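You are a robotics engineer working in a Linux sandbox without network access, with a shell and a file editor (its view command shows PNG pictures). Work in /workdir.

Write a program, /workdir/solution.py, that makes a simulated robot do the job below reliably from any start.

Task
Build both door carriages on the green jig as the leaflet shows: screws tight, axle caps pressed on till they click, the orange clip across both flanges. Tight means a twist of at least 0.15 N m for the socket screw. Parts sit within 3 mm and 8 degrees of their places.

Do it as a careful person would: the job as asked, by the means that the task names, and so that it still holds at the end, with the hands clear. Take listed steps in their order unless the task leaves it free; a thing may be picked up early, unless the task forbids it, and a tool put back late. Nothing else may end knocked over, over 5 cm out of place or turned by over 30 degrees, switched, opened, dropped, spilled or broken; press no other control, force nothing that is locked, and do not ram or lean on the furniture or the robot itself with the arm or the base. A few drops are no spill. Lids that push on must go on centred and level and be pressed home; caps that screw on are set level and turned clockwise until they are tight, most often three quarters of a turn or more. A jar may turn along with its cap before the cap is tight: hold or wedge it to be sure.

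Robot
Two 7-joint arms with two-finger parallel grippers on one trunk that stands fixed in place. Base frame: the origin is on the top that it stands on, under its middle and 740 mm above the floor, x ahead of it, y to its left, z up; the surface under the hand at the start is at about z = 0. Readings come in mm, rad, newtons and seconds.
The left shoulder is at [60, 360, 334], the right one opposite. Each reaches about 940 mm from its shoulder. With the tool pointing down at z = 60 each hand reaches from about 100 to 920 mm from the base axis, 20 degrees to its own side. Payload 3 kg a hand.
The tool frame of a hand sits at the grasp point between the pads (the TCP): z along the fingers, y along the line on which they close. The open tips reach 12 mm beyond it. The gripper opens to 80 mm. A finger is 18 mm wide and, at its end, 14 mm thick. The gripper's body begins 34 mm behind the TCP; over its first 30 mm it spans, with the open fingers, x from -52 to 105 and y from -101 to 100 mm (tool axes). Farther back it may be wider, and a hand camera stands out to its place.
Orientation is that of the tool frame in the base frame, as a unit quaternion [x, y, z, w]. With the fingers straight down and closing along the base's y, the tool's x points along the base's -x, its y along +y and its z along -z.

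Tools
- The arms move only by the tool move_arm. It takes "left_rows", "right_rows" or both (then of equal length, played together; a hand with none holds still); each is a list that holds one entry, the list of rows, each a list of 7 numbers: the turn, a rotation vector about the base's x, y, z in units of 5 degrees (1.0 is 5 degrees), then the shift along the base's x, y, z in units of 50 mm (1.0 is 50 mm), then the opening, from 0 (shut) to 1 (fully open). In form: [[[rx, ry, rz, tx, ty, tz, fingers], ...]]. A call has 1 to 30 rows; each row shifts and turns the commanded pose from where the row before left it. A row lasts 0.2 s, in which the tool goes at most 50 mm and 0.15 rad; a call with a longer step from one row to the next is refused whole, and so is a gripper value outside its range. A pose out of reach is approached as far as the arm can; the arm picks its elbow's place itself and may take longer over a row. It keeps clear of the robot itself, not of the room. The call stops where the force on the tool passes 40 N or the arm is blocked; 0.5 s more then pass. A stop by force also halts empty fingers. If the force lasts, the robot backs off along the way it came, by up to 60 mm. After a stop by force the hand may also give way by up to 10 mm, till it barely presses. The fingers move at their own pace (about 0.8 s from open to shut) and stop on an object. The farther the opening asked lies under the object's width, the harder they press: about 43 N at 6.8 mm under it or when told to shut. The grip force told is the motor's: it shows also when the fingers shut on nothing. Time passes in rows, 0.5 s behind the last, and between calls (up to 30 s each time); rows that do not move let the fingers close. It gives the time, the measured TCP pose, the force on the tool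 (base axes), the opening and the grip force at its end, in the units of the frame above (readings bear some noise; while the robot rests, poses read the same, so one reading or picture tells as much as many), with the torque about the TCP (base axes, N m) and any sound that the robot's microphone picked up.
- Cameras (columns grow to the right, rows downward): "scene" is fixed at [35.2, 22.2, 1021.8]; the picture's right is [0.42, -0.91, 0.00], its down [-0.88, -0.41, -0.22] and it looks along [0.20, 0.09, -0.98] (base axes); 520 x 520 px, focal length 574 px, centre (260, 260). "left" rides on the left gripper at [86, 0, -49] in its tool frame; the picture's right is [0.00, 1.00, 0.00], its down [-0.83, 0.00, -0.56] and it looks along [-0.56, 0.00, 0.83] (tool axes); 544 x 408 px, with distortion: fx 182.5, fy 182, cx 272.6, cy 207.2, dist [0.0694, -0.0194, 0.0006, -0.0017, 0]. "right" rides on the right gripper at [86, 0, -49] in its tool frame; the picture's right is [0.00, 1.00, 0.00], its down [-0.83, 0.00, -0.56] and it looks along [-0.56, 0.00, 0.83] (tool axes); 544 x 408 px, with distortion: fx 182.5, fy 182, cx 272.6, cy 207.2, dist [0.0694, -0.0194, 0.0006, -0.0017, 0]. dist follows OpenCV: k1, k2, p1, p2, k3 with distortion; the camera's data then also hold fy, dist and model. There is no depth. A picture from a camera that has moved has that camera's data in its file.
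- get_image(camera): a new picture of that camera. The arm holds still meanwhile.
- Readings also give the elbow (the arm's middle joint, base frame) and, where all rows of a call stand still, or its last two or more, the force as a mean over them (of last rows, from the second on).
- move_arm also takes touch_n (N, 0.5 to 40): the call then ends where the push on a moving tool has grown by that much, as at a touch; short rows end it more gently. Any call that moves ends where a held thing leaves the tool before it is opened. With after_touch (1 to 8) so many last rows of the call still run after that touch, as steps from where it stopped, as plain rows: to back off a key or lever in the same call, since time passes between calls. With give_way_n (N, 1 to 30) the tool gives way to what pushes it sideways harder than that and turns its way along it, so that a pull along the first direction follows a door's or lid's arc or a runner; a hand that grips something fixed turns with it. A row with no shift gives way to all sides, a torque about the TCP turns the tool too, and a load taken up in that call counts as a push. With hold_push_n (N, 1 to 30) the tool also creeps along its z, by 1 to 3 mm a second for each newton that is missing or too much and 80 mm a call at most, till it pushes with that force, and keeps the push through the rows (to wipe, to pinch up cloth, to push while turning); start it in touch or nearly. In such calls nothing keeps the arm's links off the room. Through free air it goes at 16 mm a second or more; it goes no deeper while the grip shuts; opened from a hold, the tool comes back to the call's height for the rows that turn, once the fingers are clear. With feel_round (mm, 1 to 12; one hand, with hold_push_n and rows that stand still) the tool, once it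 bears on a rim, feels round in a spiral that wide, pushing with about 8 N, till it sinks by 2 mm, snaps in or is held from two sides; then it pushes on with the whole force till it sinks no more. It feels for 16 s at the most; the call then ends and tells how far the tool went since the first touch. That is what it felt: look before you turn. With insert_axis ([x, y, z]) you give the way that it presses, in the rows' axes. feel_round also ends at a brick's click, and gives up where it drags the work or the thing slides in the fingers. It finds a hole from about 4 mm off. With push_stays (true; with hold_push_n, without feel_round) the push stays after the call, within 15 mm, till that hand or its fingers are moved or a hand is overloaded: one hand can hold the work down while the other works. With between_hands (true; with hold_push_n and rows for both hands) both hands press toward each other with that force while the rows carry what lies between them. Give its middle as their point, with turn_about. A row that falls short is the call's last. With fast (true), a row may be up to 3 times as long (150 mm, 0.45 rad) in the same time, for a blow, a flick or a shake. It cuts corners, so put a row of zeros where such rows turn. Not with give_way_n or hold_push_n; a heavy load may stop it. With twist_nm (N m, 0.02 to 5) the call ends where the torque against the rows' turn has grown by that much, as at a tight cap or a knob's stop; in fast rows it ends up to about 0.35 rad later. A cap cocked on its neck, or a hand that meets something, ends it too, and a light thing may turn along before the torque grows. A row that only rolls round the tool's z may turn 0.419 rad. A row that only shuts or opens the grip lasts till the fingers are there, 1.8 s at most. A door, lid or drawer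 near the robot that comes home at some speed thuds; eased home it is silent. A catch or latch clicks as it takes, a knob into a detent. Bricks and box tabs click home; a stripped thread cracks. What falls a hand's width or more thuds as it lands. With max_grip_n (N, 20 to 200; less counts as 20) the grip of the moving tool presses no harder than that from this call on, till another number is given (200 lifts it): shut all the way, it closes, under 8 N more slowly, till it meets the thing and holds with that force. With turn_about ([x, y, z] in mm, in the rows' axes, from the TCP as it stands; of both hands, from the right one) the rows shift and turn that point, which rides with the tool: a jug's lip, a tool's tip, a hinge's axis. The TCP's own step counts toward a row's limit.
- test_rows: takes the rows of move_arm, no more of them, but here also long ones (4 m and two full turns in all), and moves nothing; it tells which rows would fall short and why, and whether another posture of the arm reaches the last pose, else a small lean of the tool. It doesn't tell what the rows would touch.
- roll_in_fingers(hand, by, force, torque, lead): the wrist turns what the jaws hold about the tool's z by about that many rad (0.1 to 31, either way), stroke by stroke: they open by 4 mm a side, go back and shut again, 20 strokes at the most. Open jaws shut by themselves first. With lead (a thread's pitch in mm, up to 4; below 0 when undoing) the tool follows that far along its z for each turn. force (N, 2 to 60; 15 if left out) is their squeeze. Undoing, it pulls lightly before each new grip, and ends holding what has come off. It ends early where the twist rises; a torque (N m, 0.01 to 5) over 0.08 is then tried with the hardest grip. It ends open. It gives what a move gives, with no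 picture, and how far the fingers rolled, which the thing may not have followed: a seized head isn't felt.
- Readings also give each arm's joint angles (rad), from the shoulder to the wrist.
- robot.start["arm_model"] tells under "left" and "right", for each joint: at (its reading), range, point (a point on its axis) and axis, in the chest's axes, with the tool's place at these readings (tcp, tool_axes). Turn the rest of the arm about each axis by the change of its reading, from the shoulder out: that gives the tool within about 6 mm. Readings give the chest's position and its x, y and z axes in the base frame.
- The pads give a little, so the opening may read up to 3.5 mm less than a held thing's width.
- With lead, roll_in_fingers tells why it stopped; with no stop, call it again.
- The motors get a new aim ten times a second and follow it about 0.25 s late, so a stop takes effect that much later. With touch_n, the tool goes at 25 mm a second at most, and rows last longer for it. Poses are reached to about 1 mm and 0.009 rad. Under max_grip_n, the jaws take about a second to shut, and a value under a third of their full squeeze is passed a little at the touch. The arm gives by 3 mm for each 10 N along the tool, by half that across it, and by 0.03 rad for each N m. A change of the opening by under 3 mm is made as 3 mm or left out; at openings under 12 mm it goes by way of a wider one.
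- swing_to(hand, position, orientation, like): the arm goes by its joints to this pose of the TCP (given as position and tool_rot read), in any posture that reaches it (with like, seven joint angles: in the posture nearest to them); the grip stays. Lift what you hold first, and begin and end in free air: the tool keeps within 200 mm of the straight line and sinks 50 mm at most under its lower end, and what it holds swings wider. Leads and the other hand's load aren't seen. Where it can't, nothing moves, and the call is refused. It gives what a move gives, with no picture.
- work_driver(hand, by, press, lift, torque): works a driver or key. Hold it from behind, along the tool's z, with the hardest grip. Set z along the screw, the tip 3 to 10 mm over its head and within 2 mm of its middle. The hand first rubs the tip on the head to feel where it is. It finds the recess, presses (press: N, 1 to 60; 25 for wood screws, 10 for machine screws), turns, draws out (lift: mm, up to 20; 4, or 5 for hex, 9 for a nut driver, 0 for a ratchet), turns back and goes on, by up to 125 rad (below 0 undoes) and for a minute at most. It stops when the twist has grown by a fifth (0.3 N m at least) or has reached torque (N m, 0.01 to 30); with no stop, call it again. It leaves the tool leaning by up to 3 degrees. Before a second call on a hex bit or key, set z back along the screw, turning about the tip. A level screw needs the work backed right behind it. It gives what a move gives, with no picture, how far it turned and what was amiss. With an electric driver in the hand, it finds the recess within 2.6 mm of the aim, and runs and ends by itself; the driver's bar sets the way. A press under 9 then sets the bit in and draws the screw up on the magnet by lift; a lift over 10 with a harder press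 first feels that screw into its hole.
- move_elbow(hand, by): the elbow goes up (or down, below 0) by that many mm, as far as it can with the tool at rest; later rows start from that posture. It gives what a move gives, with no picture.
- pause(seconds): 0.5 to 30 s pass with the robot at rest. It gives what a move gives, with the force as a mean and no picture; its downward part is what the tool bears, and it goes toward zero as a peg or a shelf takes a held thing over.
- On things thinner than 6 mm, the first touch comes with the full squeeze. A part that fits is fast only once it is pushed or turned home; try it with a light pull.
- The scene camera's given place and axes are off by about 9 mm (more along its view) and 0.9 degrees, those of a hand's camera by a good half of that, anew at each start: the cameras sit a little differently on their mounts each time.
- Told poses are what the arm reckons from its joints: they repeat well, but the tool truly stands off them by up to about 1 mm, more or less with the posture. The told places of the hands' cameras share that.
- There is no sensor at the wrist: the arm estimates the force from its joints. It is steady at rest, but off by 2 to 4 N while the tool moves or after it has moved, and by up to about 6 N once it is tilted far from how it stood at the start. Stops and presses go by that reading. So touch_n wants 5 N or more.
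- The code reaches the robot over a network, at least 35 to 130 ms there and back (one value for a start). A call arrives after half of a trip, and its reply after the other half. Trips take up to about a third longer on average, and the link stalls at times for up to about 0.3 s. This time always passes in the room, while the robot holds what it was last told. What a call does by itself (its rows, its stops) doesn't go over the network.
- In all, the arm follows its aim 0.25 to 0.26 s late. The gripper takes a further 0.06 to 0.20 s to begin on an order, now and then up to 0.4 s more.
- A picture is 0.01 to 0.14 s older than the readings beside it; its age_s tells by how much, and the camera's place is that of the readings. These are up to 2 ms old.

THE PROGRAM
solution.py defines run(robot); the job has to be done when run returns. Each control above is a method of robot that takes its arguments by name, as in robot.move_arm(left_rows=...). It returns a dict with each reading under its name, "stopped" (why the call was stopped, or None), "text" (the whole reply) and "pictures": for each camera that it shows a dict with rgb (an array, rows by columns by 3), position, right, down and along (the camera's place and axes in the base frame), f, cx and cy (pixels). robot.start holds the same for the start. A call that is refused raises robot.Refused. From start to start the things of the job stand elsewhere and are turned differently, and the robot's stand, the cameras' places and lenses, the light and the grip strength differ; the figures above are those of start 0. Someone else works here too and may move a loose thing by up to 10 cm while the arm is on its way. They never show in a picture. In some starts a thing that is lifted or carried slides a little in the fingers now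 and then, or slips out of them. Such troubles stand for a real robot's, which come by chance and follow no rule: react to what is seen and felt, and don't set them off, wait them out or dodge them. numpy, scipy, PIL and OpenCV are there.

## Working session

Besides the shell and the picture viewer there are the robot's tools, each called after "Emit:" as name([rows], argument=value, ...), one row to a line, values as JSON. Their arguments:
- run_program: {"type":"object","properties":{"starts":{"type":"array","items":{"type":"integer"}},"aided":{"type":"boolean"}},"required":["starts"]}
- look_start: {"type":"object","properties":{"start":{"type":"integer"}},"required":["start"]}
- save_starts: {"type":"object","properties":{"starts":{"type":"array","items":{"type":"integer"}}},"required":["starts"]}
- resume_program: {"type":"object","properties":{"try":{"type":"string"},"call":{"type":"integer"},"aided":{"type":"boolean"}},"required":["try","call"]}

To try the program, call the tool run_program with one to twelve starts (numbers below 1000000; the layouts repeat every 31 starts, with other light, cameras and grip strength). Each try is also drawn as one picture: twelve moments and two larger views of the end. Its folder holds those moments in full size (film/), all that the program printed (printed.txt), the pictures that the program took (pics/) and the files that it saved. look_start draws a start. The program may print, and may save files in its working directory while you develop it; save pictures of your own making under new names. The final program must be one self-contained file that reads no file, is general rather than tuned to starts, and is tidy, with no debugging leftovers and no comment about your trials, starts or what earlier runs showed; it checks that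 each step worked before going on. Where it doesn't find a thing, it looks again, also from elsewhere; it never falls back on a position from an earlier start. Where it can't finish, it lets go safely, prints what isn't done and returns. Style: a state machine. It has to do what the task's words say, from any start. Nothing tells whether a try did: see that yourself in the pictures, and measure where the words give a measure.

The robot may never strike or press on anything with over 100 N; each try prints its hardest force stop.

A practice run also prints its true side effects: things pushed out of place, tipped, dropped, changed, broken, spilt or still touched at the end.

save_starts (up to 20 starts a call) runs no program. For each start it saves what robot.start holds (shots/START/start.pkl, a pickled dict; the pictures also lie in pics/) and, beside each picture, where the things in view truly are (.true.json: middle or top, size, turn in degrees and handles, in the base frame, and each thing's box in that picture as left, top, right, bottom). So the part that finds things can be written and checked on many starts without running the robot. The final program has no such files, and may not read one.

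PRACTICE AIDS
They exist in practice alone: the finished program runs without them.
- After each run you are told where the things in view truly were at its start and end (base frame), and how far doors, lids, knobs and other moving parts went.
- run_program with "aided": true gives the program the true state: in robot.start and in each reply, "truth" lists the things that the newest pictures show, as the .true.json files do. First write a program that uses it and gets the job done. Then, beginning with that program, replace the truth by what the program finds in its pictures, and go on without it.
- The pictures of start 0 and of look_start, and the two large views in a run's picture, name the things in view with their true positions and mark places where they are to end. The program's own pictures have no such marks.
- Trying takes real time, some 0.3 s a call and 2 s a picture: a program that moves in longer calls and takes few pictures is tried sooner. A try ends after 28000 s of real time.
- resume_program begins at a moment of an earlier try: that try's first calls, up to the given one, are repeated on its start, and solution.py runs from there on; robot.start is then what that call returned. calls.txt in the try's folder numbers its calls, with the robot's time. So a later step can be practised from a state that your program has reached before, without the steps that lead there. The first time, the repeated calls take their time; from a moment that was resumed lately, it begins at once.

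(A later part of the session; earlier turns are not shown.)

```bash
cd /workdir; cat src/50_chain.py src/55_room.py src/60_arm.py
```

```text
# ------------------------------------------------------------------------------------------ kinematics

def ball_row(start, end, radius, count):
    return [(*point, radius) for point in np.linspace(start, end, count)]


def finger_points():
    """Outline of the finger on the +y side, for a shut gripper."""
    points = [(x, y, TIP) for x in np.linspace(-9, 9, 4) for y in np.linspace(0, 14.5, 4)]
    for z, inner, outer in ((8, 0, 15.5), (3, 0, 16.5), (-3, 0, 18), (-10, 5, 21), (-18, 10, 25), (-27, 10, 26)):
        middle = (inner + outer) / 2
        points += [(x, y, z) for x in (-9, 9) for y in (inner, middle, outer)] + [(0, outer, z)]
    return np.array(points, float)


TIP = 12.7                      # how far the finger tips reach beyond the TCP
FINGER = finger_points()
PALM = np.array(                # gripper body, camera and wrist flange as balls in the tool frame
    [ball for x in (-15, 15) for z in (-51, -78, -105) for ball in ball_row((x, -85, z), (x, 85, z), 17, 8)]
    + ball_row((-36, -25, -56), (-36, 25, -56), 17, 3) + ball_row((-36, -25, -85), (-36, 25, -85), 17, 3)
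    + ball_row((90, -8, -48), (90, 8, -48), 17, 2) + ball_row((72, 0, -70), (42, 0, -98), 14, 3)
    + ball_row((45, -45, -135), (45, 45, -135), 30, 3) + ball_row((0, 0, -140), (0, 0, -240), 50, 4))


class Chain:
    """Kinematics of one arm; all methods work on stacks of postures."""

    def __init__(self, model, chest, sign):
        self.sign = sign
        self.rest = np.array(model['at'])
        self.low, self.high = np.array(model['range']).T
        self.points = np.array(model['point']) + chest
        self.axes = unit(np.array(model['axis']))
        self.cross = np.cross(np.eye(3)[None], self.axes[:, None])
        self.tool = rigid(np.array(model['tcp']) + chest,
                          Rotation.from_matrix(np.array(model['tool_axes']).T).as_matrix())
        self.shoulder = self.points[0]

    def forward(self, joints):
        """Tool poses, and a point and the direction of each joint's axis."""
        angles = (joints - self.rest)[:, :, None, None]
        turns = np.eye(3) + np.sin(angles) * self.cross + (1 - np.cos(angles)) * (self.cross @ self.cross)
        pose = np.tile(np.eye(4), (len(joints), 1, 1))
        rotation, shift = pose[:, :3, :3], pose[:, :3, 3]
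        points, axes = np.empty((2, len(joints), 7, 3))
        for k in range(7):
            points[:, k] = rotation @ self.points[k] + shift
            axes[:, k] = rotation @ self.axes[k]
            rotation[:] = rotation @ turns[:, k]
            shift[:] = points[:, k] - rotation @ self.points[k]
        return pose @ self.tool, points, axes

    def step_toward(self, joints, goals, damping):
        """Least joint motion toward the goals, the projector onto the arm's free motion, and the error left."""
        pose, points, axes = self.forward(joints)
        error = np.hstack([(goals[:, :3, 3] - pose[:, :3, 3]) / 1000, turn_between(pose, goals)])
        columns = np.concatenate([np.cross(axes, pose[:, None, :3, 3] - points) / 1000, axes], axis=2)
        jacobian = columns.transpose(0, 2, 1)
        pseudo = columns @ np.linalg.inv(jacobian @ columns + damping * np.eye(6))
        return (pseudo @ error[..., None])[..., 0], np.eye(7) - pseudo @ jacobian, error

    def guess(self, goals):
        """A posture with the elbow up that is near the one for each goal."""
        wrist = goals[:, :3, 3] - 207 * goals[:, :3, 2] - self.shoulder
        azimuth = np.arctan2(wrist[:, 1], wrist[:, 0])
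        yaw = np.arctan2(-goals[:, 0, 1], goals[:, 1, 1])
        reach = np.clip((norm(wrist[:, :2]) - 300) / 500, 0, 1)
        middle = (self.low[6] + self.high[6]) / 2
        roll = (self.sign * (azimuth - yaw) - middle + np.pi) % (2 * np.pi) - np.pi + middle
        zero = np.zeros(len(goals))
        return np.stack([self.sign * azimuth, reach - 0.1, zero, 2.9 - 1.7 * reach, zero, 0.3 + 0.7 * reach, roll], 1)

    def solve(self, goals, seeds=None):
        """Postures with the elbow up that reach the goals, and whether they do so inside the joints' ranges."""
        joints = self.guess(goals) if seeds is None else np.array(seeds, float)
        spare = np.array([0.1, 0.1, 0.1, 0.03, 0.15, 0.12, 0.15])
        for round_ in range(14):
            step, free, error = self.step_toward(joints, goals, 1e-3 if round_ < 6 else 1e-5)
            if round_ < 10:
                step -= np.clip(free[:, :, 2] * joints[:, 2:3] / (free[:, 2, 2:3] + 0.05), -0.3, 0.3)
            step /= np.maximum(1, np.abs(step).max(1) / 0.6)[:, None]
            joints = np.clip(joints + step, self.low - 0.4, self.high + [0.4, 0.4, 0.4, 0.1, 0.4, 0.4, 0.4])
        inside = ((joints > self.low + spare) & (joints < self.high - spare)).all(1)
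        return joints, inside & (norm(error[:, :3]) < 5e-4) & (norm(error[:, 3:]) < 5e-3)

    def track(self, joints, poses):
        """The postures that the robot takes when it follows the poses from the given posture."""
        joints, postures = joints[None], []
        for pose in poses:
            for share in (0.5, 1.0, 1.0):
                joints = joints + share * self.step_toward(joints, pose[None], 1e-6)[0]
            postures.append(joints[0])
        return np.array(postures)

    def limbs(self, joints):
        """Tool poses, and balls (x, y, z, radius) that cover shoulder, upper arm, forearm and wrist."""
        pose, points, axes = self.forward(joints)
        shoulder, upper, elbow, wrist = points[:, 0], points[:, 2], points[:, 3], points[:, 4]
        along, side = self.sign * axes[:, 4], self.sign * axes[:, 5]
        rows = ((shoulder - 62 * axes[:, 1], shoulder + 62 * axes[:, 1], 62, 3),
                (shoulder, upper, 60, 6),
                (elbow - 58 * axes[:, 3], elbow + 58 * axes[:, 3], 58, 3),
                (wrist - 384 * along, wrist - 220 * along, 58, 4),
                (wrist - 190 * along + 50 * side, wrist - 50 * along + 90 * side, 42, 4),
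                (wrist, wrist + 80 * side, 52, 3))
        balls = [np.c_[start + (end - start) * s, np.full(len(joints), radius)]
                 for start, end, radius, count in rows for s in np.linspace(0, 1, count)]
        return pose, np.stack(balls, 1)


# ------------------------------------------------------------------------------------------------ room

FAR = 30.0                      # clearances are worked out up to this distance
UNSEEN = Kind('unseen things', [Box((-100, -900, 0), (900, 900, 108))])
UNSEEN_LEAFLET = Kind('unseen leaflet', [Box((0, -700, -300), (400, 700, 310))])


class Room:
    """What is known of the things around the robot, and how much room they leave to an arm."""

    def __init__(self):
        self.arms = []
        self.body = [Thing(POST, frame()), Thing(MAST, frame(-12, 0, 103, pitch=-10.5))]
        self.fixtures = [Thing(UNSEEN, frame()), Thing(UNSEEN_LEAFLET, frame(470) @ LEAN)]
        self.jig = None
        self.loose = []                         # parts that lie about
        self.fitted = []                        # parts that are in their places on the jig

    @property
    def things(self):
        return self.fixtures + self.loose + self.fitted + ([self.jig] if self.jig else [])

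    def learn_fixtures(self, views):
        """Finds the jig, the leaflet and the key in its holder; tells whether they were all there."""
        jig, key = find_fixture(JIG, views), find_fixture(KEY, views)
        leaflet = find_leaflet(views)
        if jig is None or leaflet is None:
            return False
        if jig.pose[0, 1] < 0:
            jig.pose = jig.pose @ frame(yaw=180)            # the side for the flanges is marked toward the robot
        self.jig, upright = jig, leaflet.pose @ inverse(LEAN)
        self.fixtures = [leaflet, Thing(STAND, upright), Thing(WALL, frame(upright[0, 3])), Thing(TABS, jig.pose)]
        if key is None:
            return False
        near = sorted(views, key=lambda view: norm(view.eye - key.middle))[:6]
        fits = [fit_edges(Thing(HOLDER, key.pose @ frame(yaw=yaw)), near, ON_TOP / 2, [key], fine=(5, 3, 2, 1.5))
                for yaw in (0, 180)]
        self.fixtures += [key, Thing(HOLDER, max(fits, key=lambda fit: fit[1])[0])]
        return True

    def ground(self, view, pixel):
        """Height of the top that a thing seen at this pixel lies on."""
        for thing in self.things:
            if thing.kind in (JIG, BRACKET, BLOCK, CLIP, WHEEL, HOLDER) and thing not in self.fitted:
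                base = thing.kind.solids[-1 if thing.kind is WHEEL else 0]
                top = carry(thing.pose, base.corners)[:, 2].max()
                spot = view.land(pixel, top + 5)[0] - 5 * UP
                if base.distance(carry(inverse(thing.pose), spot)) < 1.5:
                    return top
        return 0.0

    def usable(self, view):
        """Mask of the pixels in which loose parts may be looked for."""
        hidden = cover(view, self.fixtures + self.body + self.fitted + [arm.foot for arm in self.arms], 2)
        for ball in view.others:
            points = ball[:3] + ball[3] * ROUND
            if view.depth(points).min() > 10:
                view.paint(hidden, points)
        return view.open & (1 - hidden)

    def observe(self, view):
        """Brings the list of loose parts up to date with a picture; gives the parts that it shows."""
        usable, shown = self.usable(view), []
        for kind, rests in RESTS.items():
            known = [thing for thing in self.loose if thing.kind is kind]
            solid = [thing for thing in self.things if thing.kind is not kind]
            ground = self.ground if kind is SCREW else self.table_or_jig
            sightings = [seen for seen in spot_things(view, kind, rests, usable, ground, solid) if seen.sound]
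            for seen in sorted(sightings, key=lambda seen: -seen.score):
                same = min(known, key=lambda thing: norm(thing.middle - seen.thing.middle), default=None)
                apart = np.inf if same is None else norm(same.middle - seen.thing.middle)
                if apart > max(0.7 * kind.radius, 24 * (kind is SCREW)) + 3:
                    self.loose.append(seen.thing)
                    shown.append(seen.thing)
                    continue
                if seen.thing.doubt < 1.2 * same.doubt or apart > 2 + 2 * seen.thing.doubt:
                    same.pose, same.doubt = seen.thing.pose, seen.thing.doubt
                known.remove(same)
                shown.append(same)
            for thing in known:
                if self.is_gone(thing, view, usable):
                    self.loose.remove(thing)
            if kind is BRACKET:
                usable &= 1 - cover(view, [thing for thing in shown if thing.kind is kind]) * (view.colours['black'] < 0.2)
        return shown

    def table_or_jig(self, view, pixel):
        top = self.jig.kind.solids[0]
        on_jig = top.distance(carry(inverse(self.jig.pose), view.land(pixel, top.high[2] + 6)[0] - 6 * UP)) < 0.1
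        return top.high[2] if on_jig else 0.0

    def is_gone(self, thing, view, usable):
        """Whether the view looks well at the thing's place and does not show it there."""
        if norm(thing.middle - view.eye) > 330 or not view.shows(thing.middle[None])[0]:
            return False
        others = [other for other in self.loose if other is not thing and other.hides(thing.middle[None], view.eye)[0]]
        outline, shown = rate(view, thing, usable)
        return not others and shown > 0.7 and outline < (0.4 if norm(thing.middle - view.eye) < 200 else 0.1)

    @staticmethod
    def hand_balls(opening, load):
        """Fingers, carried part and gripper in the tool frame, swollen by the room that each of them needs."""
        finger = FINGER + [0, opening / 2, 0]
        small = [finger, finger * [1, -1, 1]] + ([] if load is None else [load])
        small = np.vstack(small)
        return np.c_[small, np.full(len(small), 1.0)], PALM + [0, 0, 0, 6]

    def clearance(self, arm, joints, opening, load=None, skip=()):
        """For each posture, the room left around the arm in mm; below 0 it is too close to something."""
        poses, limbs = arm.chain.limbs(joints)
        small, palm = self.hand_balls(opening, load)
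        hand = np.vstack([small, palm])
        centres = np.concatenate([carry(poses, hand[:, :3]), limbs[:, :, :3]], 1)
        radii = np.r_[hand[:, 3], limbs[0, :, 3] + 8]
        big = slice(len(small), None)
        room = np.full(centres.shape[:2], FAR)
        room[:, big] = np.minimum(centres[:, big, 2] - radii[big], FAR)
        room[:, :len(small)][centres[:, :len(small), 2] < -0.5] = -1
        for thing in self.things + self.body + [other.foot for other in self.arms]:
            if thing in skip:
                continue
            reach = thing.kind.radius + thing.kind.margin + radii + FAR
            near = ((centres - thing.middle) ** 2).sum(-1) < reach ** 2
            if thing is arm.foot:
                near[:, len(hand):len(hand) + 16] = False
            if near.any():
                left = thing.distance(centres[near]) - np.broadcast_to(radii, near.shape)[near]
                room[near] = np.minimum(room[near], left)
        least = room.min(1)
        palms = slice(len(small), len(hand))
        apart = norm(centres[:, palms, None] - limbs[:, None, :9, :3]) - radii[palms, None] - limbs[0, :9, 3]
        least = np.minimum(least, apart.min((1, 2)) - 16)
        for other in self.arms:
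            if other is not arm:
                balls = other.balls()
                balls = balls[norm(balls[:, None, :3] - centres[:, -30::2].reshape(-1, 3)).min(1) < 330]
                if len(balls):
                    apart = norm(centres[:, big, None] - balls[:, :3]) - radii[big, None] - balls[:, 3]
                    least = np.minimum(least, apart.min((1, 2)) - 18)
        return least


def find_fixture(kind, views):
    """The one thing of its kind that stands on the table, fitted to all views."""
    sightings = [seen for view in views for seen in spot_things(view, kind, [(LEVEL, 180)], view.open, lambda *_: 0.0)]
    best = sorted(sightings, key=lambda seen: -seen.score * seen.shown)[:3]
    fits = [fit_edges(seen.thing, views, ON_TOP, rough=(6, 3)) for seen in best if seen.outline > 0.6]
    return Thing(kind, max(fits, key=lambda fit: fit[1])[0]) if fits else None


def find_leaflet(views):
    """The leaflet, from where its paper ends at the bottom and at the sides."""
    across, up = np.linspace(-190, 190, 16), np.linspace(30, 130, 4)
    inside = carry(LEAN, [(0, y, 14) for y in across] + [(0, 196 * side, z) for z in up for side in BOTH])
    outside = np.vstack([[(-14, y, 0) for y in across], carry(LEAN, [(0, 224 * side, z) for z in up for side in BOTH])])
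    places = np.array([(x, y, 0) for x in range(440, 660, 8) for y in range(-340, 400, 12)], float)
    votes = np.zeros(len(places))
    for view in views:
        if view.eye[0] > 250 and view.pose[0, 2] > 0.1:
            image = (2 * view.colours['paper'] - 1) * view.open
            for points, sign in ((inside, 1), (outside, -1)):
                votes += sign * view.sample(image, (places[:, None] + points).reshape(-1, 3)).reshape(len(places), -1).sum(1)
    if votes.max() < 40:
        return None
    start = Thing(LEAFLET, frame(*places[votes.argmax()]) @ LEAN)
    near = [view for view in views if norm(view.eye - start.pose[:3, 3]) < 480]
    return Thing(LEAFLET, fit_edges(start, near, ON_TOP * 2, rough=(14, 8, 4), fine=())[0])

# ---------------------------------------------------------------------------------------------- motion

class Blocked(Trouble):
    """The arm did not get where it was sent."""


class Dropped(Trouble):
    """The part left the fingers."""


class Link:
    """Calls the robot and keeps its latest readings."""

    def __init__(self, robot):
        self.robot, self.readings = robot, robot.start

    def call(self, control, **arguments):
        try:
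            self.readings = getattr(self.robot, control)(**arguments)
        except self.robot.Refused as refusal:
            raise Blocked(f'{control} was refused: {refusal}') from None
        return self.readings


class Arm:
    """Moves one arm: straight short moves, and travel along planned ways."""

    def __init__(self, link, room, side):
        start = link.robot.start
        self.link, self.room, self.side = link, room, side
        self.sign = 1 if side == 'right' else -1
        self.chain = Chain(start['arm_model'][side], np.array(start['chest position']), self.sign)
        self.foot = Thing(FOOT, frame(*self.chain.shoulder[:2]))
        self.order = float(np.clip(self.opening, 0, 80))       # the opening that the fingers are told to keep
        self.load = None                                       # corners of the carried part, in the tool frame
        room.arms.append(self)

    def reading(self, name):
        return np.array(self.link.readings[f'{self.side}_{name}'], float)

    @property
    def pose(self):
        return rigid(self.reading('position'), Rotation.from_quat(self.reading('tool_rot')).as_matrix())

    @property
    def joints(self):
        return self.reading('joint angles')

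    @property
    def opening(self):
        return float(self.reading('opening'))

    def balls(self):
        pose, limbs = self.chain.limbs(self.joints[None])
        hand = np.array([(0, y, z, 48) for y in (-62, 0, 62) for z in (-30, -90)] + [(80, 0, -60, 35)]
                        + ball_row((0, 0, -140), (0, 0, -240), 55, 3), float)
        return np.vstack([limbs[0], np.c_[carry(pose[0], hand[:, :3]), hand[:, 3]]])

    def clearance(self, joints, opening=None, skip=()):
        return self.room.clearance(self, joints, self.opening if opening is None else opening, self.load, skip)

    def send(self, poses, rests=0, **options):
        """One call that leads the tool from where it is through the poses; gives the reason if it stopped."""
        rows, last = [], self.pose
        for pose in poses:
            rows.append([*np.degrees(turn_between(last, pose)) / 5, *(pose - last)[:3, 3] / 50, self.order / 80])
            last = pose
        rows += [[0.0] * 6 + [self.order / 80]] * rests
        reply = self.link.call('move_arm', **{f'{self.side}_rows': [np.array(rows).tolist()]}, **options)
        self.check_load()
        return reply['stopped']

    def check_load(self):
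        if self.load is not None and (self.opening < 1.5 or 'left the tool' in (self.link.readings['stopped'] or '')):
            self.load = None
            raise Dropped('the part left the fingers')

    def move(self, poses, rests=0):
        """Follows the poses through free air."""
        for first in range(0, len(poses), 28):
            batch = poses[first:first + 28]
            stopped = self.send(batch, rests if first + 28 >= len(poses) else 0)
            distance, angle = gap(self.pose, batch[-1])
            if stopped or distance > 5 or angle > 3:
                raise Blocked(stopped or f'the {self.side} arm fell short')

    def line(self, goal, step=20.0, rests=0):
        self.move(between(self.pose, goal, step, 0.12), rests)

    def feel(self, goal, force=6.0, step=4.0):
        """Goes toward the goal until it touches something; tells whether it did."""
        poses = between(self.pose, goal, step, 0.1)
        return any(self.send(poses[first:first + 30], touch_n=force) for first in range(0, len(poses), 30))

    def grip(self, opening):
        self.order = float(np.clip(opening, 0, 80))
        if opening > 0:
            self.load = None
        self.send([], rests=1)

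    def swing(self, pose, posture):
        reply = self.link.call('swing_to', hand=self.side, position=pose[:3, 3].tolist(), like=posture.tolist(),
                               orientation=Rotation.from_matrix(pose[:3, :3]).as_quat().tolist())
        self.check_load()
        if reply['stopped']:
            raise Blocked(reply['stopped'])

    def stretch(self, start, end, step):
        """Postures between two others, near enough together to be rows of one call."""
        poses = self.chain.forward(np.linspace(start, end, 13))[0]
        most = max(norm(np.diff(poses[:, :3, 3], axis=0)).max() / step,
                   norm(turn_between(poses[:-1], poses[1:])).max() / 0.125, np.abs(end - start).max() / 12 / 0.2)
        return np.linspace(start, end, max(1, int(np.ceil(12 * most))) + 1)[1:]

    def detours(self, start, end):
        """Lists of postures to pass on the way, the plainest first."""
        yield []
        ends = np.array([start, end])
        poses = self.chain.forward(ends)[0]
        outward = unit((poses[:, :3, 3] - self.chain.shoulder) * [1, 1, 0])
        for height, out in ((25, 0), (60, 15), (110, 30), (110, -60), (190, 40), (190, -90)):
            raised, fine = self.chain.solve(shifted(poses, height * UP + out * outward), ends)
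            if fine.any():
                yield list(raised[fine])
        random = np.random.default_rng(0)
        for count in range(150):
            vias = ends + random.normal(size=(2, 7)) * [0.35, 0.3, 0, 0.3, 0.3, 0.35, 0.6] - [0, 0.25, 0, 0, 0, 0, 0]
            vias = np.clip(vias, self.chain.low + 0.2, self.chain.high - [0.2, 0.2, 0.2, 0.06, 0.2, 0.2, 0.2])
            yield [vias.mean(0)] if count % 3 == 0 else list(vias)

    def route(self, end, opening, step):
        """Postures that lead to the end posture and keep well clear of the room."""
        start, best = self.joints, (-np.inf, None)
        ends = self.clearance(np.array([start, end]), opening)
        for count, vias in enumerate(self.detours(start, end)):
            stops = [start, *vias, end]
            path = np.vstack([self.stretch(a, b, step) for a, b in zip(stops, stops[1:])])
            dense = np.vstack([path, (path + np.vstack([start, path[:-1]])) / 2])
            away = norm((dense[:, None] - [start, end]) * [1, 1, 0.5, 1, 0.4, 0.6, 0.3])
            wanted = np.minimum(12, (np.minimum(ends, 12) - 1 + 30 * away).min(1))
            spare = (self.clearance(dense, opening) - wanted).min()
            if spare >= 0:
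                return path
            best = max(best, (spare - 0.01 * len(path), path), key=lambda entry: entry[0])
            if count > 30 and best[0] > -7:
                break
        if best[0] < -9:
            raise Blocked(f'no clear way for the {self.side} arm')
        return best[1]

    def strays(self, postures, planned):
        """How far the elbow is from its planned place; huge where a joint is at its end."""
        elbows = self.chain.forward(np.vstack([postures, planned]))[1][:, 3]
        inside = ((postures > self.chain.low + 0.01) & (postures < self.chain.high - 0.01)).all(1)
        twisted = np.abs(postures - planned)[:, [2, 4]].max(1) > 1.1
        return np.where(inside & ~twisted, norm(elbows[:len(postures)] - elbows[len(postures):]), np.inf)

    def travel(self, goal, posture=None, opening=None):
        """Goes to the goal by a planned way, putting the elbow back wherever the robot would let it drift."""
        if posture is None:
            (posture,), (fine,) = self.chain.solve(goal[None])
            if not fine:
                raise Blocked(f'out of reach of the {self.side} arm')
        if opening is not None:
            self.order = float(opening)
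        width = max(self.opening, self.order)
        path = self.route(posture, width, 42.0 if self.load is None else 26.0)
        poses = self.chain.forward(path)[0]
        poses[-1] = goal
        done = 0
        while done < len(path):
            postures = self.chain.track(self.joints, poses[done:])
            floor = np.minimum(self.clearance(path[done:], width), 5) - 2
            fine = (self.strays(postures, path[done:]) < 110) & (self.clearance(postures, width) >= floor)
            count = len(fine) if fine.all() else int(np.argmin(fine))
            self.move(poses[done:done + count], rests=int(fine.all()))
            done += count
            if done < len(path):
                self.swing(poses[done], path[done])
                done += 1
        if self.strays(self.joints[None], posture[None])[0] > 60:
            self.swing(goal, posture)
        if abs(self.opening - self.order) > 3 and self.order > 0:
            self.grip(self.order)

    def park(self):
        x, y = self.chain.shoulder[:2] + [185, -295 * self.sign]
        goal = tool_frame(x, y, 270, -58 * self.sign)
        if gap(self.pose, goal)[0] > 10:
            self.travel(goal)
```

```bash
cd /workdir; cat dev/data.py dev/lay.py dev/survey0.py; cat tmp/t2.py; ls dev runs | head -80
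```

```text
import pickle,numpy as np,glob,sys,cv2,time
def load(*names):
    g={}
    src=''.join(open(f).read() for f in sorted(glob.glob('/workdir/src/*.py')) if not names or any(n in f for n in names))
    open('/workdir/tmp/sol.py','w').write(src); sys.path.insert(0,'/workdir/tmp'); import sol; return sol
def survey(k):
    st,L=pickle.load(open(f'/workdir/runs/022_start{k}/survey.pkl','rb'))
    T={}
    for h,o,r in L:
        for t in o['truth']: T[(t['name'],tuple(t['centre']))]=t
    return st,L,list(T.values())
def grid(ims,cols,fn='/workdir/tmp/a.png',rgb=True):
    ims=list(ims)
    while len(ims)%cols: ims.append(0*ims[0])
    im=np.vstack([np.hstack(ims[i:i+cols]) for i in range(0,len(ims),cols)])
    cv2.imwrite(fn,im[...,::-1] if rgb and im.ndim==3 else im)
def views_of(S,L,cams=None):
    cams=cams or {s:S.Camera() for s in('right','left')}
    V=[]
    for h,o,r in L:
        tool=S.rigid(r[h+'_position'],S.Rotation.from_quat(r[h+'_tool_rot']).as_matrix())
        v=S.View(cams[h],o['pictures'][h],tool,r[h+'_opening']); v.side=h; V.append(v)
    return cams,V
def calibrated(S,k):
    st,L,T=survey(k); out=pickle.load(open('/workdir/tmp/cal.pkl','rb'))
    cams={s:S.Camera() for s in('right','left')}
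    for s,c in cams.items(): c.__dict__.update(out[k,s])
    return st,views_of(S,L,cams)[1],T
def truth_things(S,T):
    K={'roller bracket':S.BRACKET,'anti-jump block':S.BLOCK,'door wheel':S.WHEEL,'pair clip':S.CLIP,'axle cap':S.CAP,'socket screw':S.SCREW,'hex key':S.KEY,'screw holder':S.HOLDER}
    out=[]
    for t in T:
        if t['name'] not in K: continue
        k=K[t['name']]; x,y,z=t['centre']
        if k is S.SCREW: P=S.frame(x,y,z)@S.frame(z=-13)
        else: P=S.frame(x,y,0 if k is S.KEY else t['foot_top_z'][0],t['yaw'])
        out.append(S.Thing(k,P))
    return out
import json,glob,numpy as np,cv2,pickle
def layout(k):
    seen={}
    for f in glob.glob(f'/workdir/shots/{k}/pics/*.true.json'):
        for t in json.load(open(f))['things']:
            seen[(t['name'],tuple(t['centre']))]=t
    return list(seen.values())
if __name__=='__main__':
    ims=[]
    col={'roller bracket':(150,150,150),'anti-jump block':(255,80,0),'door wheel':(255,255,255),'axle cap':(0,0,255),'socket screw':(0,0,0),'pair clip':(0,140,255)}
    S=0.42
    def px(x,y): return (int((760-y)*S),int((780-x)*S))
    for k in range(12):
        im=np.full((int(900*S),int(1520*S),3),(130,170,190),np.uint8)
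        for y in(-360,360): cv2.circle(im,px(60,y),int(74*S),(230,230,230),-1); cv2.circle(im,px(60,y),int(260*S),(90,90,90),1)
        cv2.circle(im,px(0,0),int(50*S),(60,60,60),-1)
        L=layout(k)
        for t in L:
            c=t['centre'];s=t['size'];a=np.radians(t['yaw']);R=np.array([[np.cos(a),-np.sin(a)],[np.sin(a),np.cos(a)]])
            P=np.array([[1,1],[1,-1],[-1,-1],[-1,1]])*np.array(s[:2])/2@R.T+c[:2]
            cv2.fillPoly(im,[np.array([px(*p) for p in P])],col.get(t['name'],(0,200,200)))
        cv2.putText(im,f'{k} n={len(L)}',(5,15),0,0.5,(0,0,0),1); ims.append(cv2.copyMakeBorder(im,1,1,1,1,0))
        print(k,[(t['name'],t['centre'],t['yaw']) for t in L if t['name'] not in col], [(t['centre'],t['tilt']) for t in L if t['name'] in col and (t['foot_top_z'][0]>1 or (t['tilt']>1 and t['tilt']!=79))])
    cv2.imwrite('/workdir/tmp/a.png',np.vstack([np.hstack(ims[i:i+3]) for i in range(0,12,3)]))
import pickle,time
UNSEEN=[Thing(Kind('unseen',[Box((-100,-800,0),(800,800,108))]),frame()),Thing(Kind('unseen',[Box((0,-600,-300),(400,700,310))]),frame(470,0,0,pitch=27))]
VIEWS=[(270,-560,190,-45,25),(380,-590,200,-20,15),(420,-380,200,0,15),(330,-290,190,15,25),(400,-200,140,-50,5),(400,-80,200,0,15),(360,-60,135,170,0),(330,-110,130,85,0),(160,-100,190,65,25),(290,50,180,110,20)]
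def run(robot):
    link=Link(robot); room=Room(); arms=[Arm(link,room,s) for s in ('right','left')]
    room.things=list(UNSEEN); log=[]
    for a in arms:
        p=a.pose
        if p[0,3]>430: a.line(shifted(p,[430-p[0,3],0,max(0,310-p[2,3])]),40)
    n=[0]; sw=Arm.swing
    def swing(s,*k): n[0]+=1; sw(s,*k)
    Arm.swing=swing
    arms[1].park()
    for a in arms:
        for x,y,z,yaw,tilt in VIEWS:
            try: a.travel(tool_frame(x,y*a.sign,z,yaw*a.sign,tilt))
            except Trouble as e: print('trouble',a.side,x,y,e); continue
            o=robot.get_image(camera=a.side); log.append((a.side,o,link.readings))
        a.park()
    print(link.readings['clock'],n[0])
    pickle.dump((robot.start,log),open('survey.pkl','wb'))
import sys; sys.path.insert(0,'/workdir/dev')
from data import *
S=load(); np.set_printoptions(suppress=True,linewidth=200,precision=1)
from sol import *
stat={}; sp=S.spot_things; cur={}
def spy(view,kind,*a,**k):
    r=sp(view,kind,*a,**k)
    if kind in RESTS:
        for s in r:
            d=min(norm(t.middle-s.thing.middle) for t in cur['TH'] if t.kind is kind)
            stat.setdefault((kind.name,d<kind.radius*.5+6),[]).append((s.outline,s.shown,s.support,s.score,d,norm(s.thing.middle-view.eye),s.sound))
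    return r
S.spot_things=spy
for k in map(int,sys.argv[1:]) if sys.argv[1:] else range(12):
    st,V,T=calibrated(S,k); TH=cur['TH']=truth_things(S,T); t0=time.time()
    class R: start=st
    link=Link(R); room=Room(); arms=[Arm(link,room,s) for s in ('right','left')]
    ok=room.learn_fixtures(V); t1=time.time()
    lf=[t for t in T if t['name']=='leaflet' and t['centre'][0]<800][0]; L=room.fixtures[1].pose@frame(96.5)
    h=[t for t in TH if t.kind is HOLDER][0]; H=room.fixtures[-1].pose@frame(-50)
    for v in V: room.observe(v)
    print(k,ok,'leaflet',L[:2,3]-lf['centre'][:2],round(heading(L)-90-lf['yaw'],1),'holder',H[:2,3]-h.pose[:2,3],round(heading(H)-heading(h.pose),1),'time',round(t1-t0,1),round(time.time()-t1,1),end=' ')
    left=list(room.loose); errs=[]
    for t in TH:
        if t.kind not in RESTS: continue
        m=min([o for o in left if o.kind is t.kind],key=lambda o:norm(o.middle-t.middle),default=None)
        if m is None or norm(m.middle-t.middle)>12: print('\n   MISSED',t.kind.name,t.middle,end=''); continue
        left.remove(m); d=norm(m.middle-t.middle); errs.append(d); p=t.kind.period
        a=(heading(m.pose)-heading(t.pose)+p/2)%p-p/2 if p else 0
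        if d>2.2 or abs(a)>3: print('\n   off',t.kind.name,t.middle,m.middle-t.middle,round(a),round(m.doubt,1),end='')
    for o in left: print('\n   FALSE',o.kind.name,o.middle,round(o.doubt,1),end='')
    print(' median',np.median(errs).round(2))
np.set_printoptions(precision=2)
for key in sorted(stat):
    a=np.array(stat[key]); print(key,len(a),'sound',a[:,6].sum(),'outline',np.percentile(a[:,0],[5,50,95]),'support',np.percentile(a[:,2],[5,50,95]),'score',np.percentile(a[:,3],[5,50,95]))
dev:
__pycache__
base0.py
base1.py
cal0.py
cam0.py
data.py
dims.py
fit0.py
fit1.py
kin0.py
lay.py
meas0.py
mont.py
smont.py
survey0.py

runs:
002_start1
003_start0
004_start0
005_start0
006_start0
007_start0
008_start0
009_start0
010_start0
010_start31
011_start31
012_start31
013_start31
014_start31
015_start31
016_start31
017_start31
018_start31
019_start31
020_start31
021_start1
022_start0
022_start1
022_start10
022_start11
022_start2
022_start3
022_start4
022_start5
022_start6
022_start7
022_start8
022_start9
```

View /workdir/start0/pics/000_scene.png

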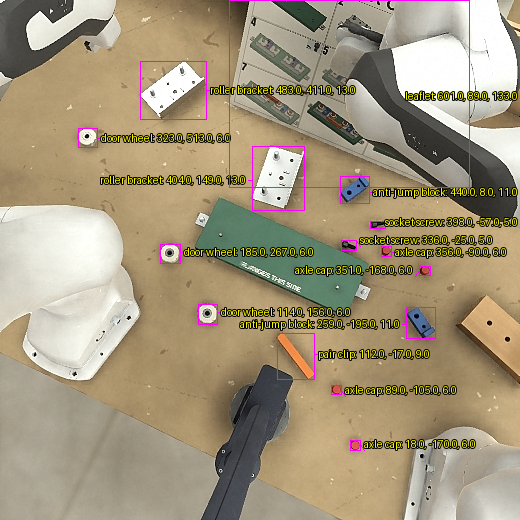

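```bash
cd /workdir; python dev/lay.py | cut -c1-420; ls pics tmp | head -80
```

```text
0 [('leaflet', [601.0, 89.0, 133.0], -90.0)] []
1 [('leaflet', [638.0, -69.0, 133.0], -93.0)] [([145.0, -163.0, 22.0], 65)]
2 [('leaflet', [614.0, 49.0, 133.0], -92.0), ('hex key', [416.0, -379.0, 54.0], -72.0), ('leaflet', [931.0, 80.0, 133.0], 90.0), ('screw holder', [401.0, -332.0, 16.0], -72.0)] []
3 [('leaflet', [600.0, -51.0, 133.0], -91.0), ('hex key', [333.0, -472.0, 54.0], -94.0)] []
4 [('hex key', [535.0, -277.0, 54.0], -59.0)] []
5 [('leaflet', [623.0, 29.0, 133.0], -93.0)] []
6 [('leaflet', [641.0, 115.0, 133.0], -92.0)] []
7 [('leaflet', [647.0, 161.0, 133.0], -91.0), ('hex key', [424.0, -248.0, 54.0], -81.0)] []
8 [('leaflet', [652.0, 94.0, 133.0], -91.0)] [([296.0, 95.0, 24.0], 79)]
9 [('leaflet', [639.0, 86.0, 133.0], -93.0)] []
10 [('leaflet', [596.0, 105.0, 133.0], -90.0)] []
11 [('hex key', [483.0, -488.0, 54.0], -74.0)] []
pics:

tmp:
a.png
b.png
cal.pkl
cal0.pkl
f.py
ik.py
jigs.pkl
k.py
m0.png
m1.png
m2.png
p.py
post.py
sol.py
sph.py
t.py
t2.py
t3.py
```

View /workdir/tmp/a.png

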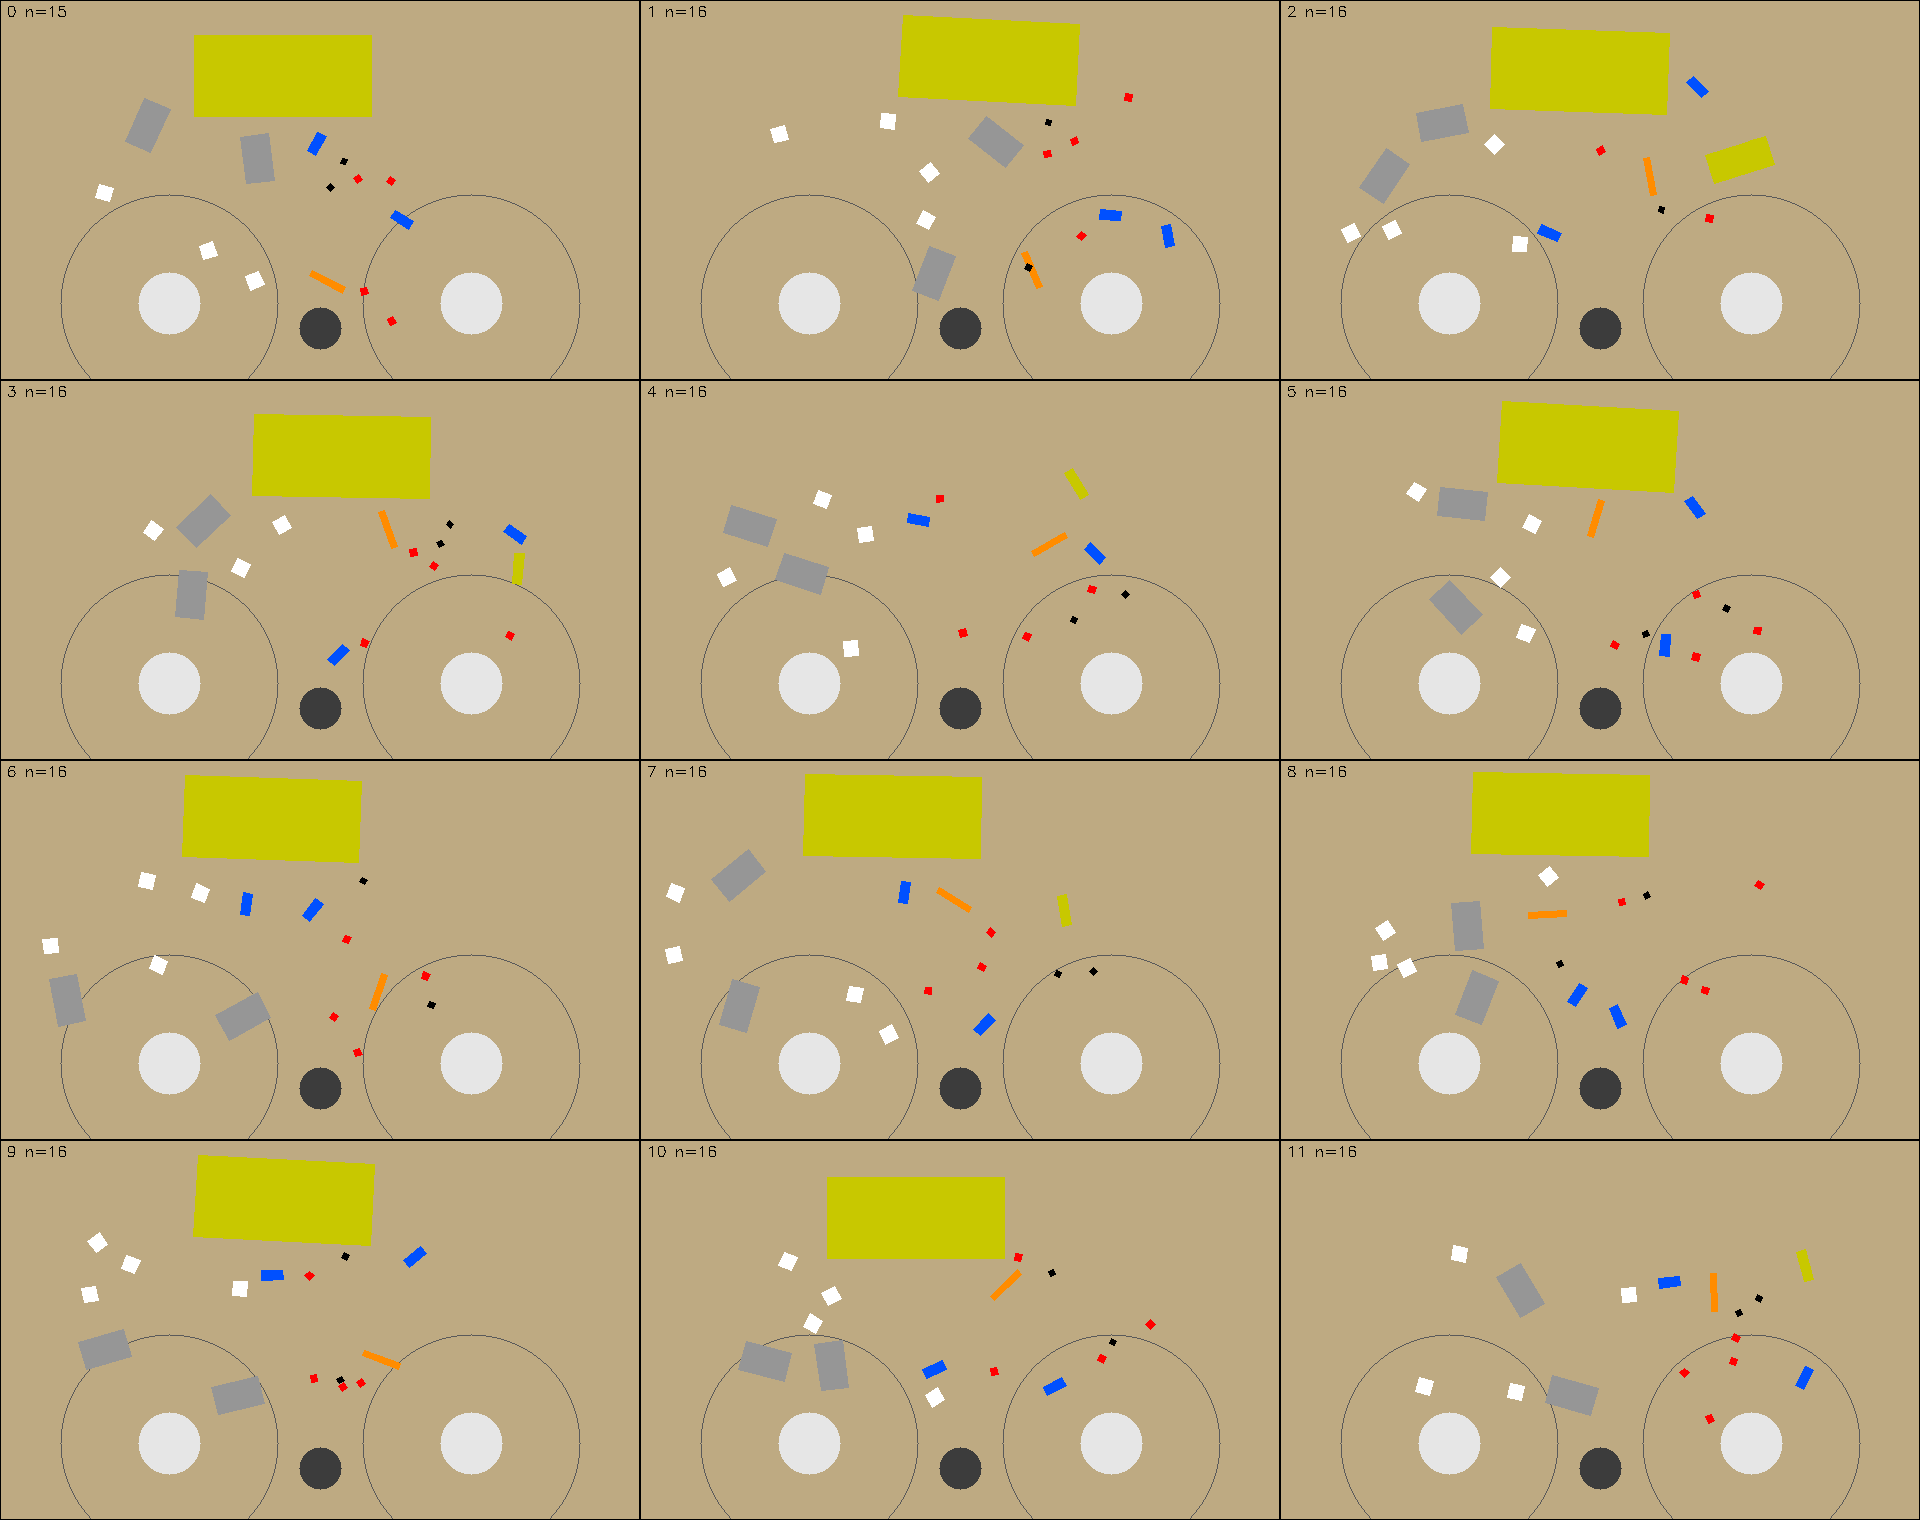

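```bash
cd /workdir; cat dev/base0.py dev/base1.py | head -120; tail -5 runs/019_start31/calls.txt | cut -c1-300; tail -20 runs/019_start31/printed.txt | cut -c1-300; ls runs/019_start31 runs/019_start31/pics | head -40
```

```text
import numpy as np, pickle, time, os, sys
from scipy.spatial.transform import Rotation as Rot
LOG=[]
def down(yaw=0.0, pitch=0.0):
    return Rot.from_euler('z',yaw,degrees=True)*Rot.from_euler('y',pitch,degrees=True)*Rot.from_quat([0,1,0,0])
class R:
    def __init__(s,robot):
        s.r=robot; s.last=robot.start; s.open={'left':1.0,'right':1.0}
    def pose(s,h):
        return np.array(s.last[h+'_position'],float), Rot.from_quat(s.last[h+'_tool_rot'])
    def go(s,h,p,rot=None,op=None,step=45,**kw):
        p0,r0=s.pose(h)
        if rot is None: rot=r0
        if op is not None: s.open[h]=op
        d=np.array(p,float)-p0; rv=(rot*r0.inv()).as_rotvec()
        n=max(1,int(np.ceil(max(np.linalg.norm(d)/step,np.linalg.norm(rv)/0.14))))
        row=list(np.degrees(rv)/5/n)+list(d/50/n)+[s.open[h]]
        while n>0:
            k=min(n,30); n-=k
            t=time.time()
            s.last=s.r.move_arm(**{h+'_rows':[[row]*k]},**kw)
            print('go',h,np.round(p,1),'->',s.last[h+'_position'],s.last[h+'_tool_rot'],s.last['stopped'],list(s.last['pictures']),round(time.time()-t,2),s.last['clock'])
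        return s.last
    def pic(s,c,tag=''):
        t=time.time()
        o=s.r.get_image(camera=c)
        LOG.append((tag,c,o,s.last))
        print('pic',len(LOG)-1,tag,round(time.time()-t,2),list(o.keys()))
        return o
    def save(s):
        pickle.dump(LOG,open('log.pkl','wb'))
import numpy as np, pickle, time, os, sys
from scipy.spatial.transform import Rotation as Rot
LOG=[]
def down(yaw=0.0, pitch=0.0):
    return Rot.from_euler('z',yaw,degrees=True)*Rot.from_euler('y',pitch,degrees=True)*Rot.from_quat([0,1,0,0])
class A:
    def __init__(s,robot,h,op=None):
        s.r=robot; s.h=h; s.last=robot.start
        if h+'_position' not in s.last: s.last=robot.pause(seconds=0.5)
        s.op=s.last[h+'_opening'] if op is None else op; s.sync()
    def pose(s):
        return np.array(s.last[s.h+'_position'],float), Rot.from_quat(s.last[s.h+'_tool_rot'])
    def sync(s): s.p,s.R=s.pose()
    def rep(s,tag):
        l=s.last;h=s.h; p,R=s.pose()
        extra=[x for x in l['text'].split('\n') if not x.startswith(('left_','right_','chest','clock','right joints','left joints'))]; extra=[e[:90] for e in extra if not e.startswith(('stops so far','hardest press'))]
        print(f"{l['clock']:6.1f} {tag}: aim",np.round(s.p,1),'at',l[h+'_position'],'dR',np.round(np.degrees((R*s.R.inv()).as_rotvec()),2),'F',l[h+'_wrist_force'],'T',l[h+'_wrist_torque'],'op',l[h+'_opening'],l[h+'_finger_force'],extra)
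    def go(s,p=None,rot=None,op=None,step=45,hold=0,rstep=0.14,tag='go',press=False,**kw):
        if p is None: p=s.p
        if rot is None: rot=s.R
        if op is not None: s.op=op
        d=np.array(p,float)-s.p; rv=(rot*s.R.inv()).as_rotvec()
        n=max(1,int(np.ceil(max(np.linalg.norm(d)/step,np.linalg.norm(rv)/rstep))))
        o=min(1,max(0,s.op/80))
        rows=[list(np.degrees(rv)/5/n)+list(d/50/n)+[o]]*n+[[0]*6+[o]]*hold
        s.p=np.array(p,float); s.R=rot
        for k in range(0,len(rows),30):
            s.last=s.r.move_arm(**{s.h+'_rows':[rows[k:k+30]]},**kw)
            s.rep(tag)
            if s.last['stopped']: s.sync(); break
        if np.linalg.norm(s.pose()[0]-s.p)>3 and not press: print('   SHORT',s.last[s.h+'_joint angles']); s.sync()
        if 'hold_push_n' in kw or 'give_way_n' in kw: s.sync()
        return s.last
    def test(s,p,rot):
        d=np.array(p,float)-s.p; rv=(rot*s.R.inv()).as_rotvec()
        t=time.time(); o=s.r.test_rows(**{s.h+'_rows':[[list(np.degrees(rv)/5)+list(d/50)+[1]]]}); print('TEST',p,round(time.time()-t,2),o); return o
    def rel(s,d,**kw): return s.go(s.p+np.array(d),**kw)
    def pic(s,tag='',c=None):
        c=c or s.h
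        o=s.r.get_image(camera=c)
        LOG.append((tag,c,o,s.last)); pickle.dump(LOG,open('log.pkl','wb'))
        return o
def truth(o,name):
    for t in o['truth']:
        if t['name']==name: print('   ',name,t['centre'],t['yaw'],t['tilt'])
sys.path.insert(0,'/workdir/dev')
from kin0 import Kin
def ik(a,p,R,j7=None):
    st=pickle.load(open('/workdir/shots/0/start.pkl','rb')); k=Kin(st['arm_model'][a.h],np.array(st['chest position'])); sg=1 if a.h=='right' else -1
    az=np.arctan2(p[1]-k.pt[0][1],p[0]-60); x=R.as_matrix()[:,1]; yaw=np.arctan2(-x[0],x[1]); j=sg*(az-yaw); j=(j+0.785+np.pi)%(2*np.pi)-np.pi-0.785
    q=np.array([sg*az,.4,0,2.2,0,.7,j])
    for _ in range(200):
        M,P,Ax=k.fk(q); J=np.vstack([np.cross(Ax,M[:3,3]-P).T/1000,Ax.T]); e=np.r_[(p-M[:3,3])/1000,Rot.from_matrix(R.as_matrix()@M[:3,:3].T).as_rotvec()]
        Ji=J.T@np.linalg.inv(J@J.T+1e-4*np.eye(6)); q=np.clip(q+0.3*(Ji@e+(np.eye(7)-Ji@J)@(-q*[0,0,1,0,.3,0,0])),k.rng[:,0],k.rng[:,1])
    return q
def swing(a,p,R):
    q=ik(a,np.array(p,float),R); t=time.time()
    a.last=a.r.swing_to(hand=a.h,position=[float(x) for x in p],orientation=R.as_quat().tolist(),like=q.tolist()); a.p=np.array(p,float);a.R=R; a.rep('swing %.1fs'%(time.time()-t)); print('    q',q.round(2),a.last[a.h+'_joint angles'])

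J=np.array([265.0,79.25])
def onjig(b,x,y): return J+[1+y,-(b+x)]
def get(o,name,near):
    L=[t for t in o['truth'] if t['name']==name]
    t=min(L,key=lambda t:np.linalg.norm(np.array(t['centre'][:2])-near)); print('    TRUE',name,t['centre'],t['yaw'],t['tilt'],t['foot_top_z']); return t
def u(a): return np.array([np.cos(np.radians(a)),np.sin(np.radians(a))])
def say(a,tag,t):
    l=a.last; print(tag,l['clock'],np.round(a.pose()[0]-np.r_[t,0],1),'F',l[a.h+'_wrist_force'],l[a.h+'_opening'],[x[:90] for x in l['text'].split('\n') if not x.startswith(('left_','right_','chest','clock','stops so','right joints','left joints'))])
def pick(a,name,g,yaw,z,op,off=lambda t:0,dy=None):
    for k in range(3):
        t=get(a.pic('pre'),name,g); g2=np.array(t['centre'][:2])+off(t)
        if k and np.linalg.norm(g2-g)<1.5: break
        g=g2; a.go([*g,60],down(yaw if dy is None else t['yaw']+dy),op=op,hold=3)
    a.go([*g,z],step=20,hold=1); a.go(op=0); say(a,'grip',g); a.go([*g,80],step=20)
    assert a.last[a.h+'_opening']>2
242 329.1 s move_arm
243 329.2 s get_image
244 330.7 s move_arm
245 331.5 s move_arm
246 331.6 s get_image
   touch 1.5 319.7 [ 2.2 -0.5 58. ] F [0.8, 1.0, 0.4] 14.8 ['stopped in row 5 (right hand): the force on the tool changed by as much as was asked; the ']
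    TRUE axle cap [283.0, -32.0, 52.0] 144.0 0 [46.0, 58.0]
   touch 1 322.9 [ 1.   0.6 57.2] F [-0.5, 0.8, -0.7] 14.8 ['stopped in row 7 (right hand): the force on the tool changed by as much as was asked; the ']
    TRUE axle cap [282.0, -33.0, 53.0] 144.0 0 [47.0, 59.0]
   touch 0 325.6 [ 0.1 -0.5 57.9] F [1.4, 0.3, 0.5] 14.8 ['stopped in row 5 (right hand): the force on the tool changed by as much as was asked; the ']
   SHORT [0.97, 0.246, 0.003, 2.714, 0.003, 0.176, -0.599]
press 329.1 [ 0.3  0.2 51. ] F [-1.7, -2.9, 20.3] 14.8 ['heard: snap']
    TRUE axle cap [282.0, -32.0, 43.0] 144.0 0 [36.0, 49.0]
st_force: [-1.7, -2.9, 20.3]
right_wrist_torque: [0.04, 0.09, 0.05]
right_opening: 14.8
right_finger_force: 39.3
right_joint angles: [0.97, 0.246, 0.003, 2.714, 0.003, 0.176, -0.599]
right_elbow: [148.9, -230.0, 620.2]
right joints allow a turn about the tool's z of: [3.491, -3.84]
chest position: [-0.2, 0.1, 334.0]
chest axes: [[1.0, 0.0, 0.0002], [0.0, 1.0, 0.0], [-0.0002, 0.0, 1.0]]
heard: snap
   SHORT [0.962, 0.126, 0.012, 2.737, 0.003, 0.272, -0.599]
    TRUE axle cap [282.0, -32.0, 43.0] 144.0 0 [37.0, 49.0]
runs/019_start31:
calls.txt
film
film.png
log.pkl
pics
printed.txt
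solution.py

runs/019_start31/pics:
221_left.json
221_left.png
223_left.json
223_left.png
225_left.json
225_left.png
232_left.json
232_left.png
234_left.json
234_left.png
237_left.json
237_left.png
240_left.json
240_left.png
244_left.json
244_left.png
247_left.json
247_left.png
250_left.json
250_left.png
254_left.json
254_left.png
258_left.json
258_left.png
261_right.json
261_right.png
263_right.json
263_right.png
268_right.json
268_right.png
```

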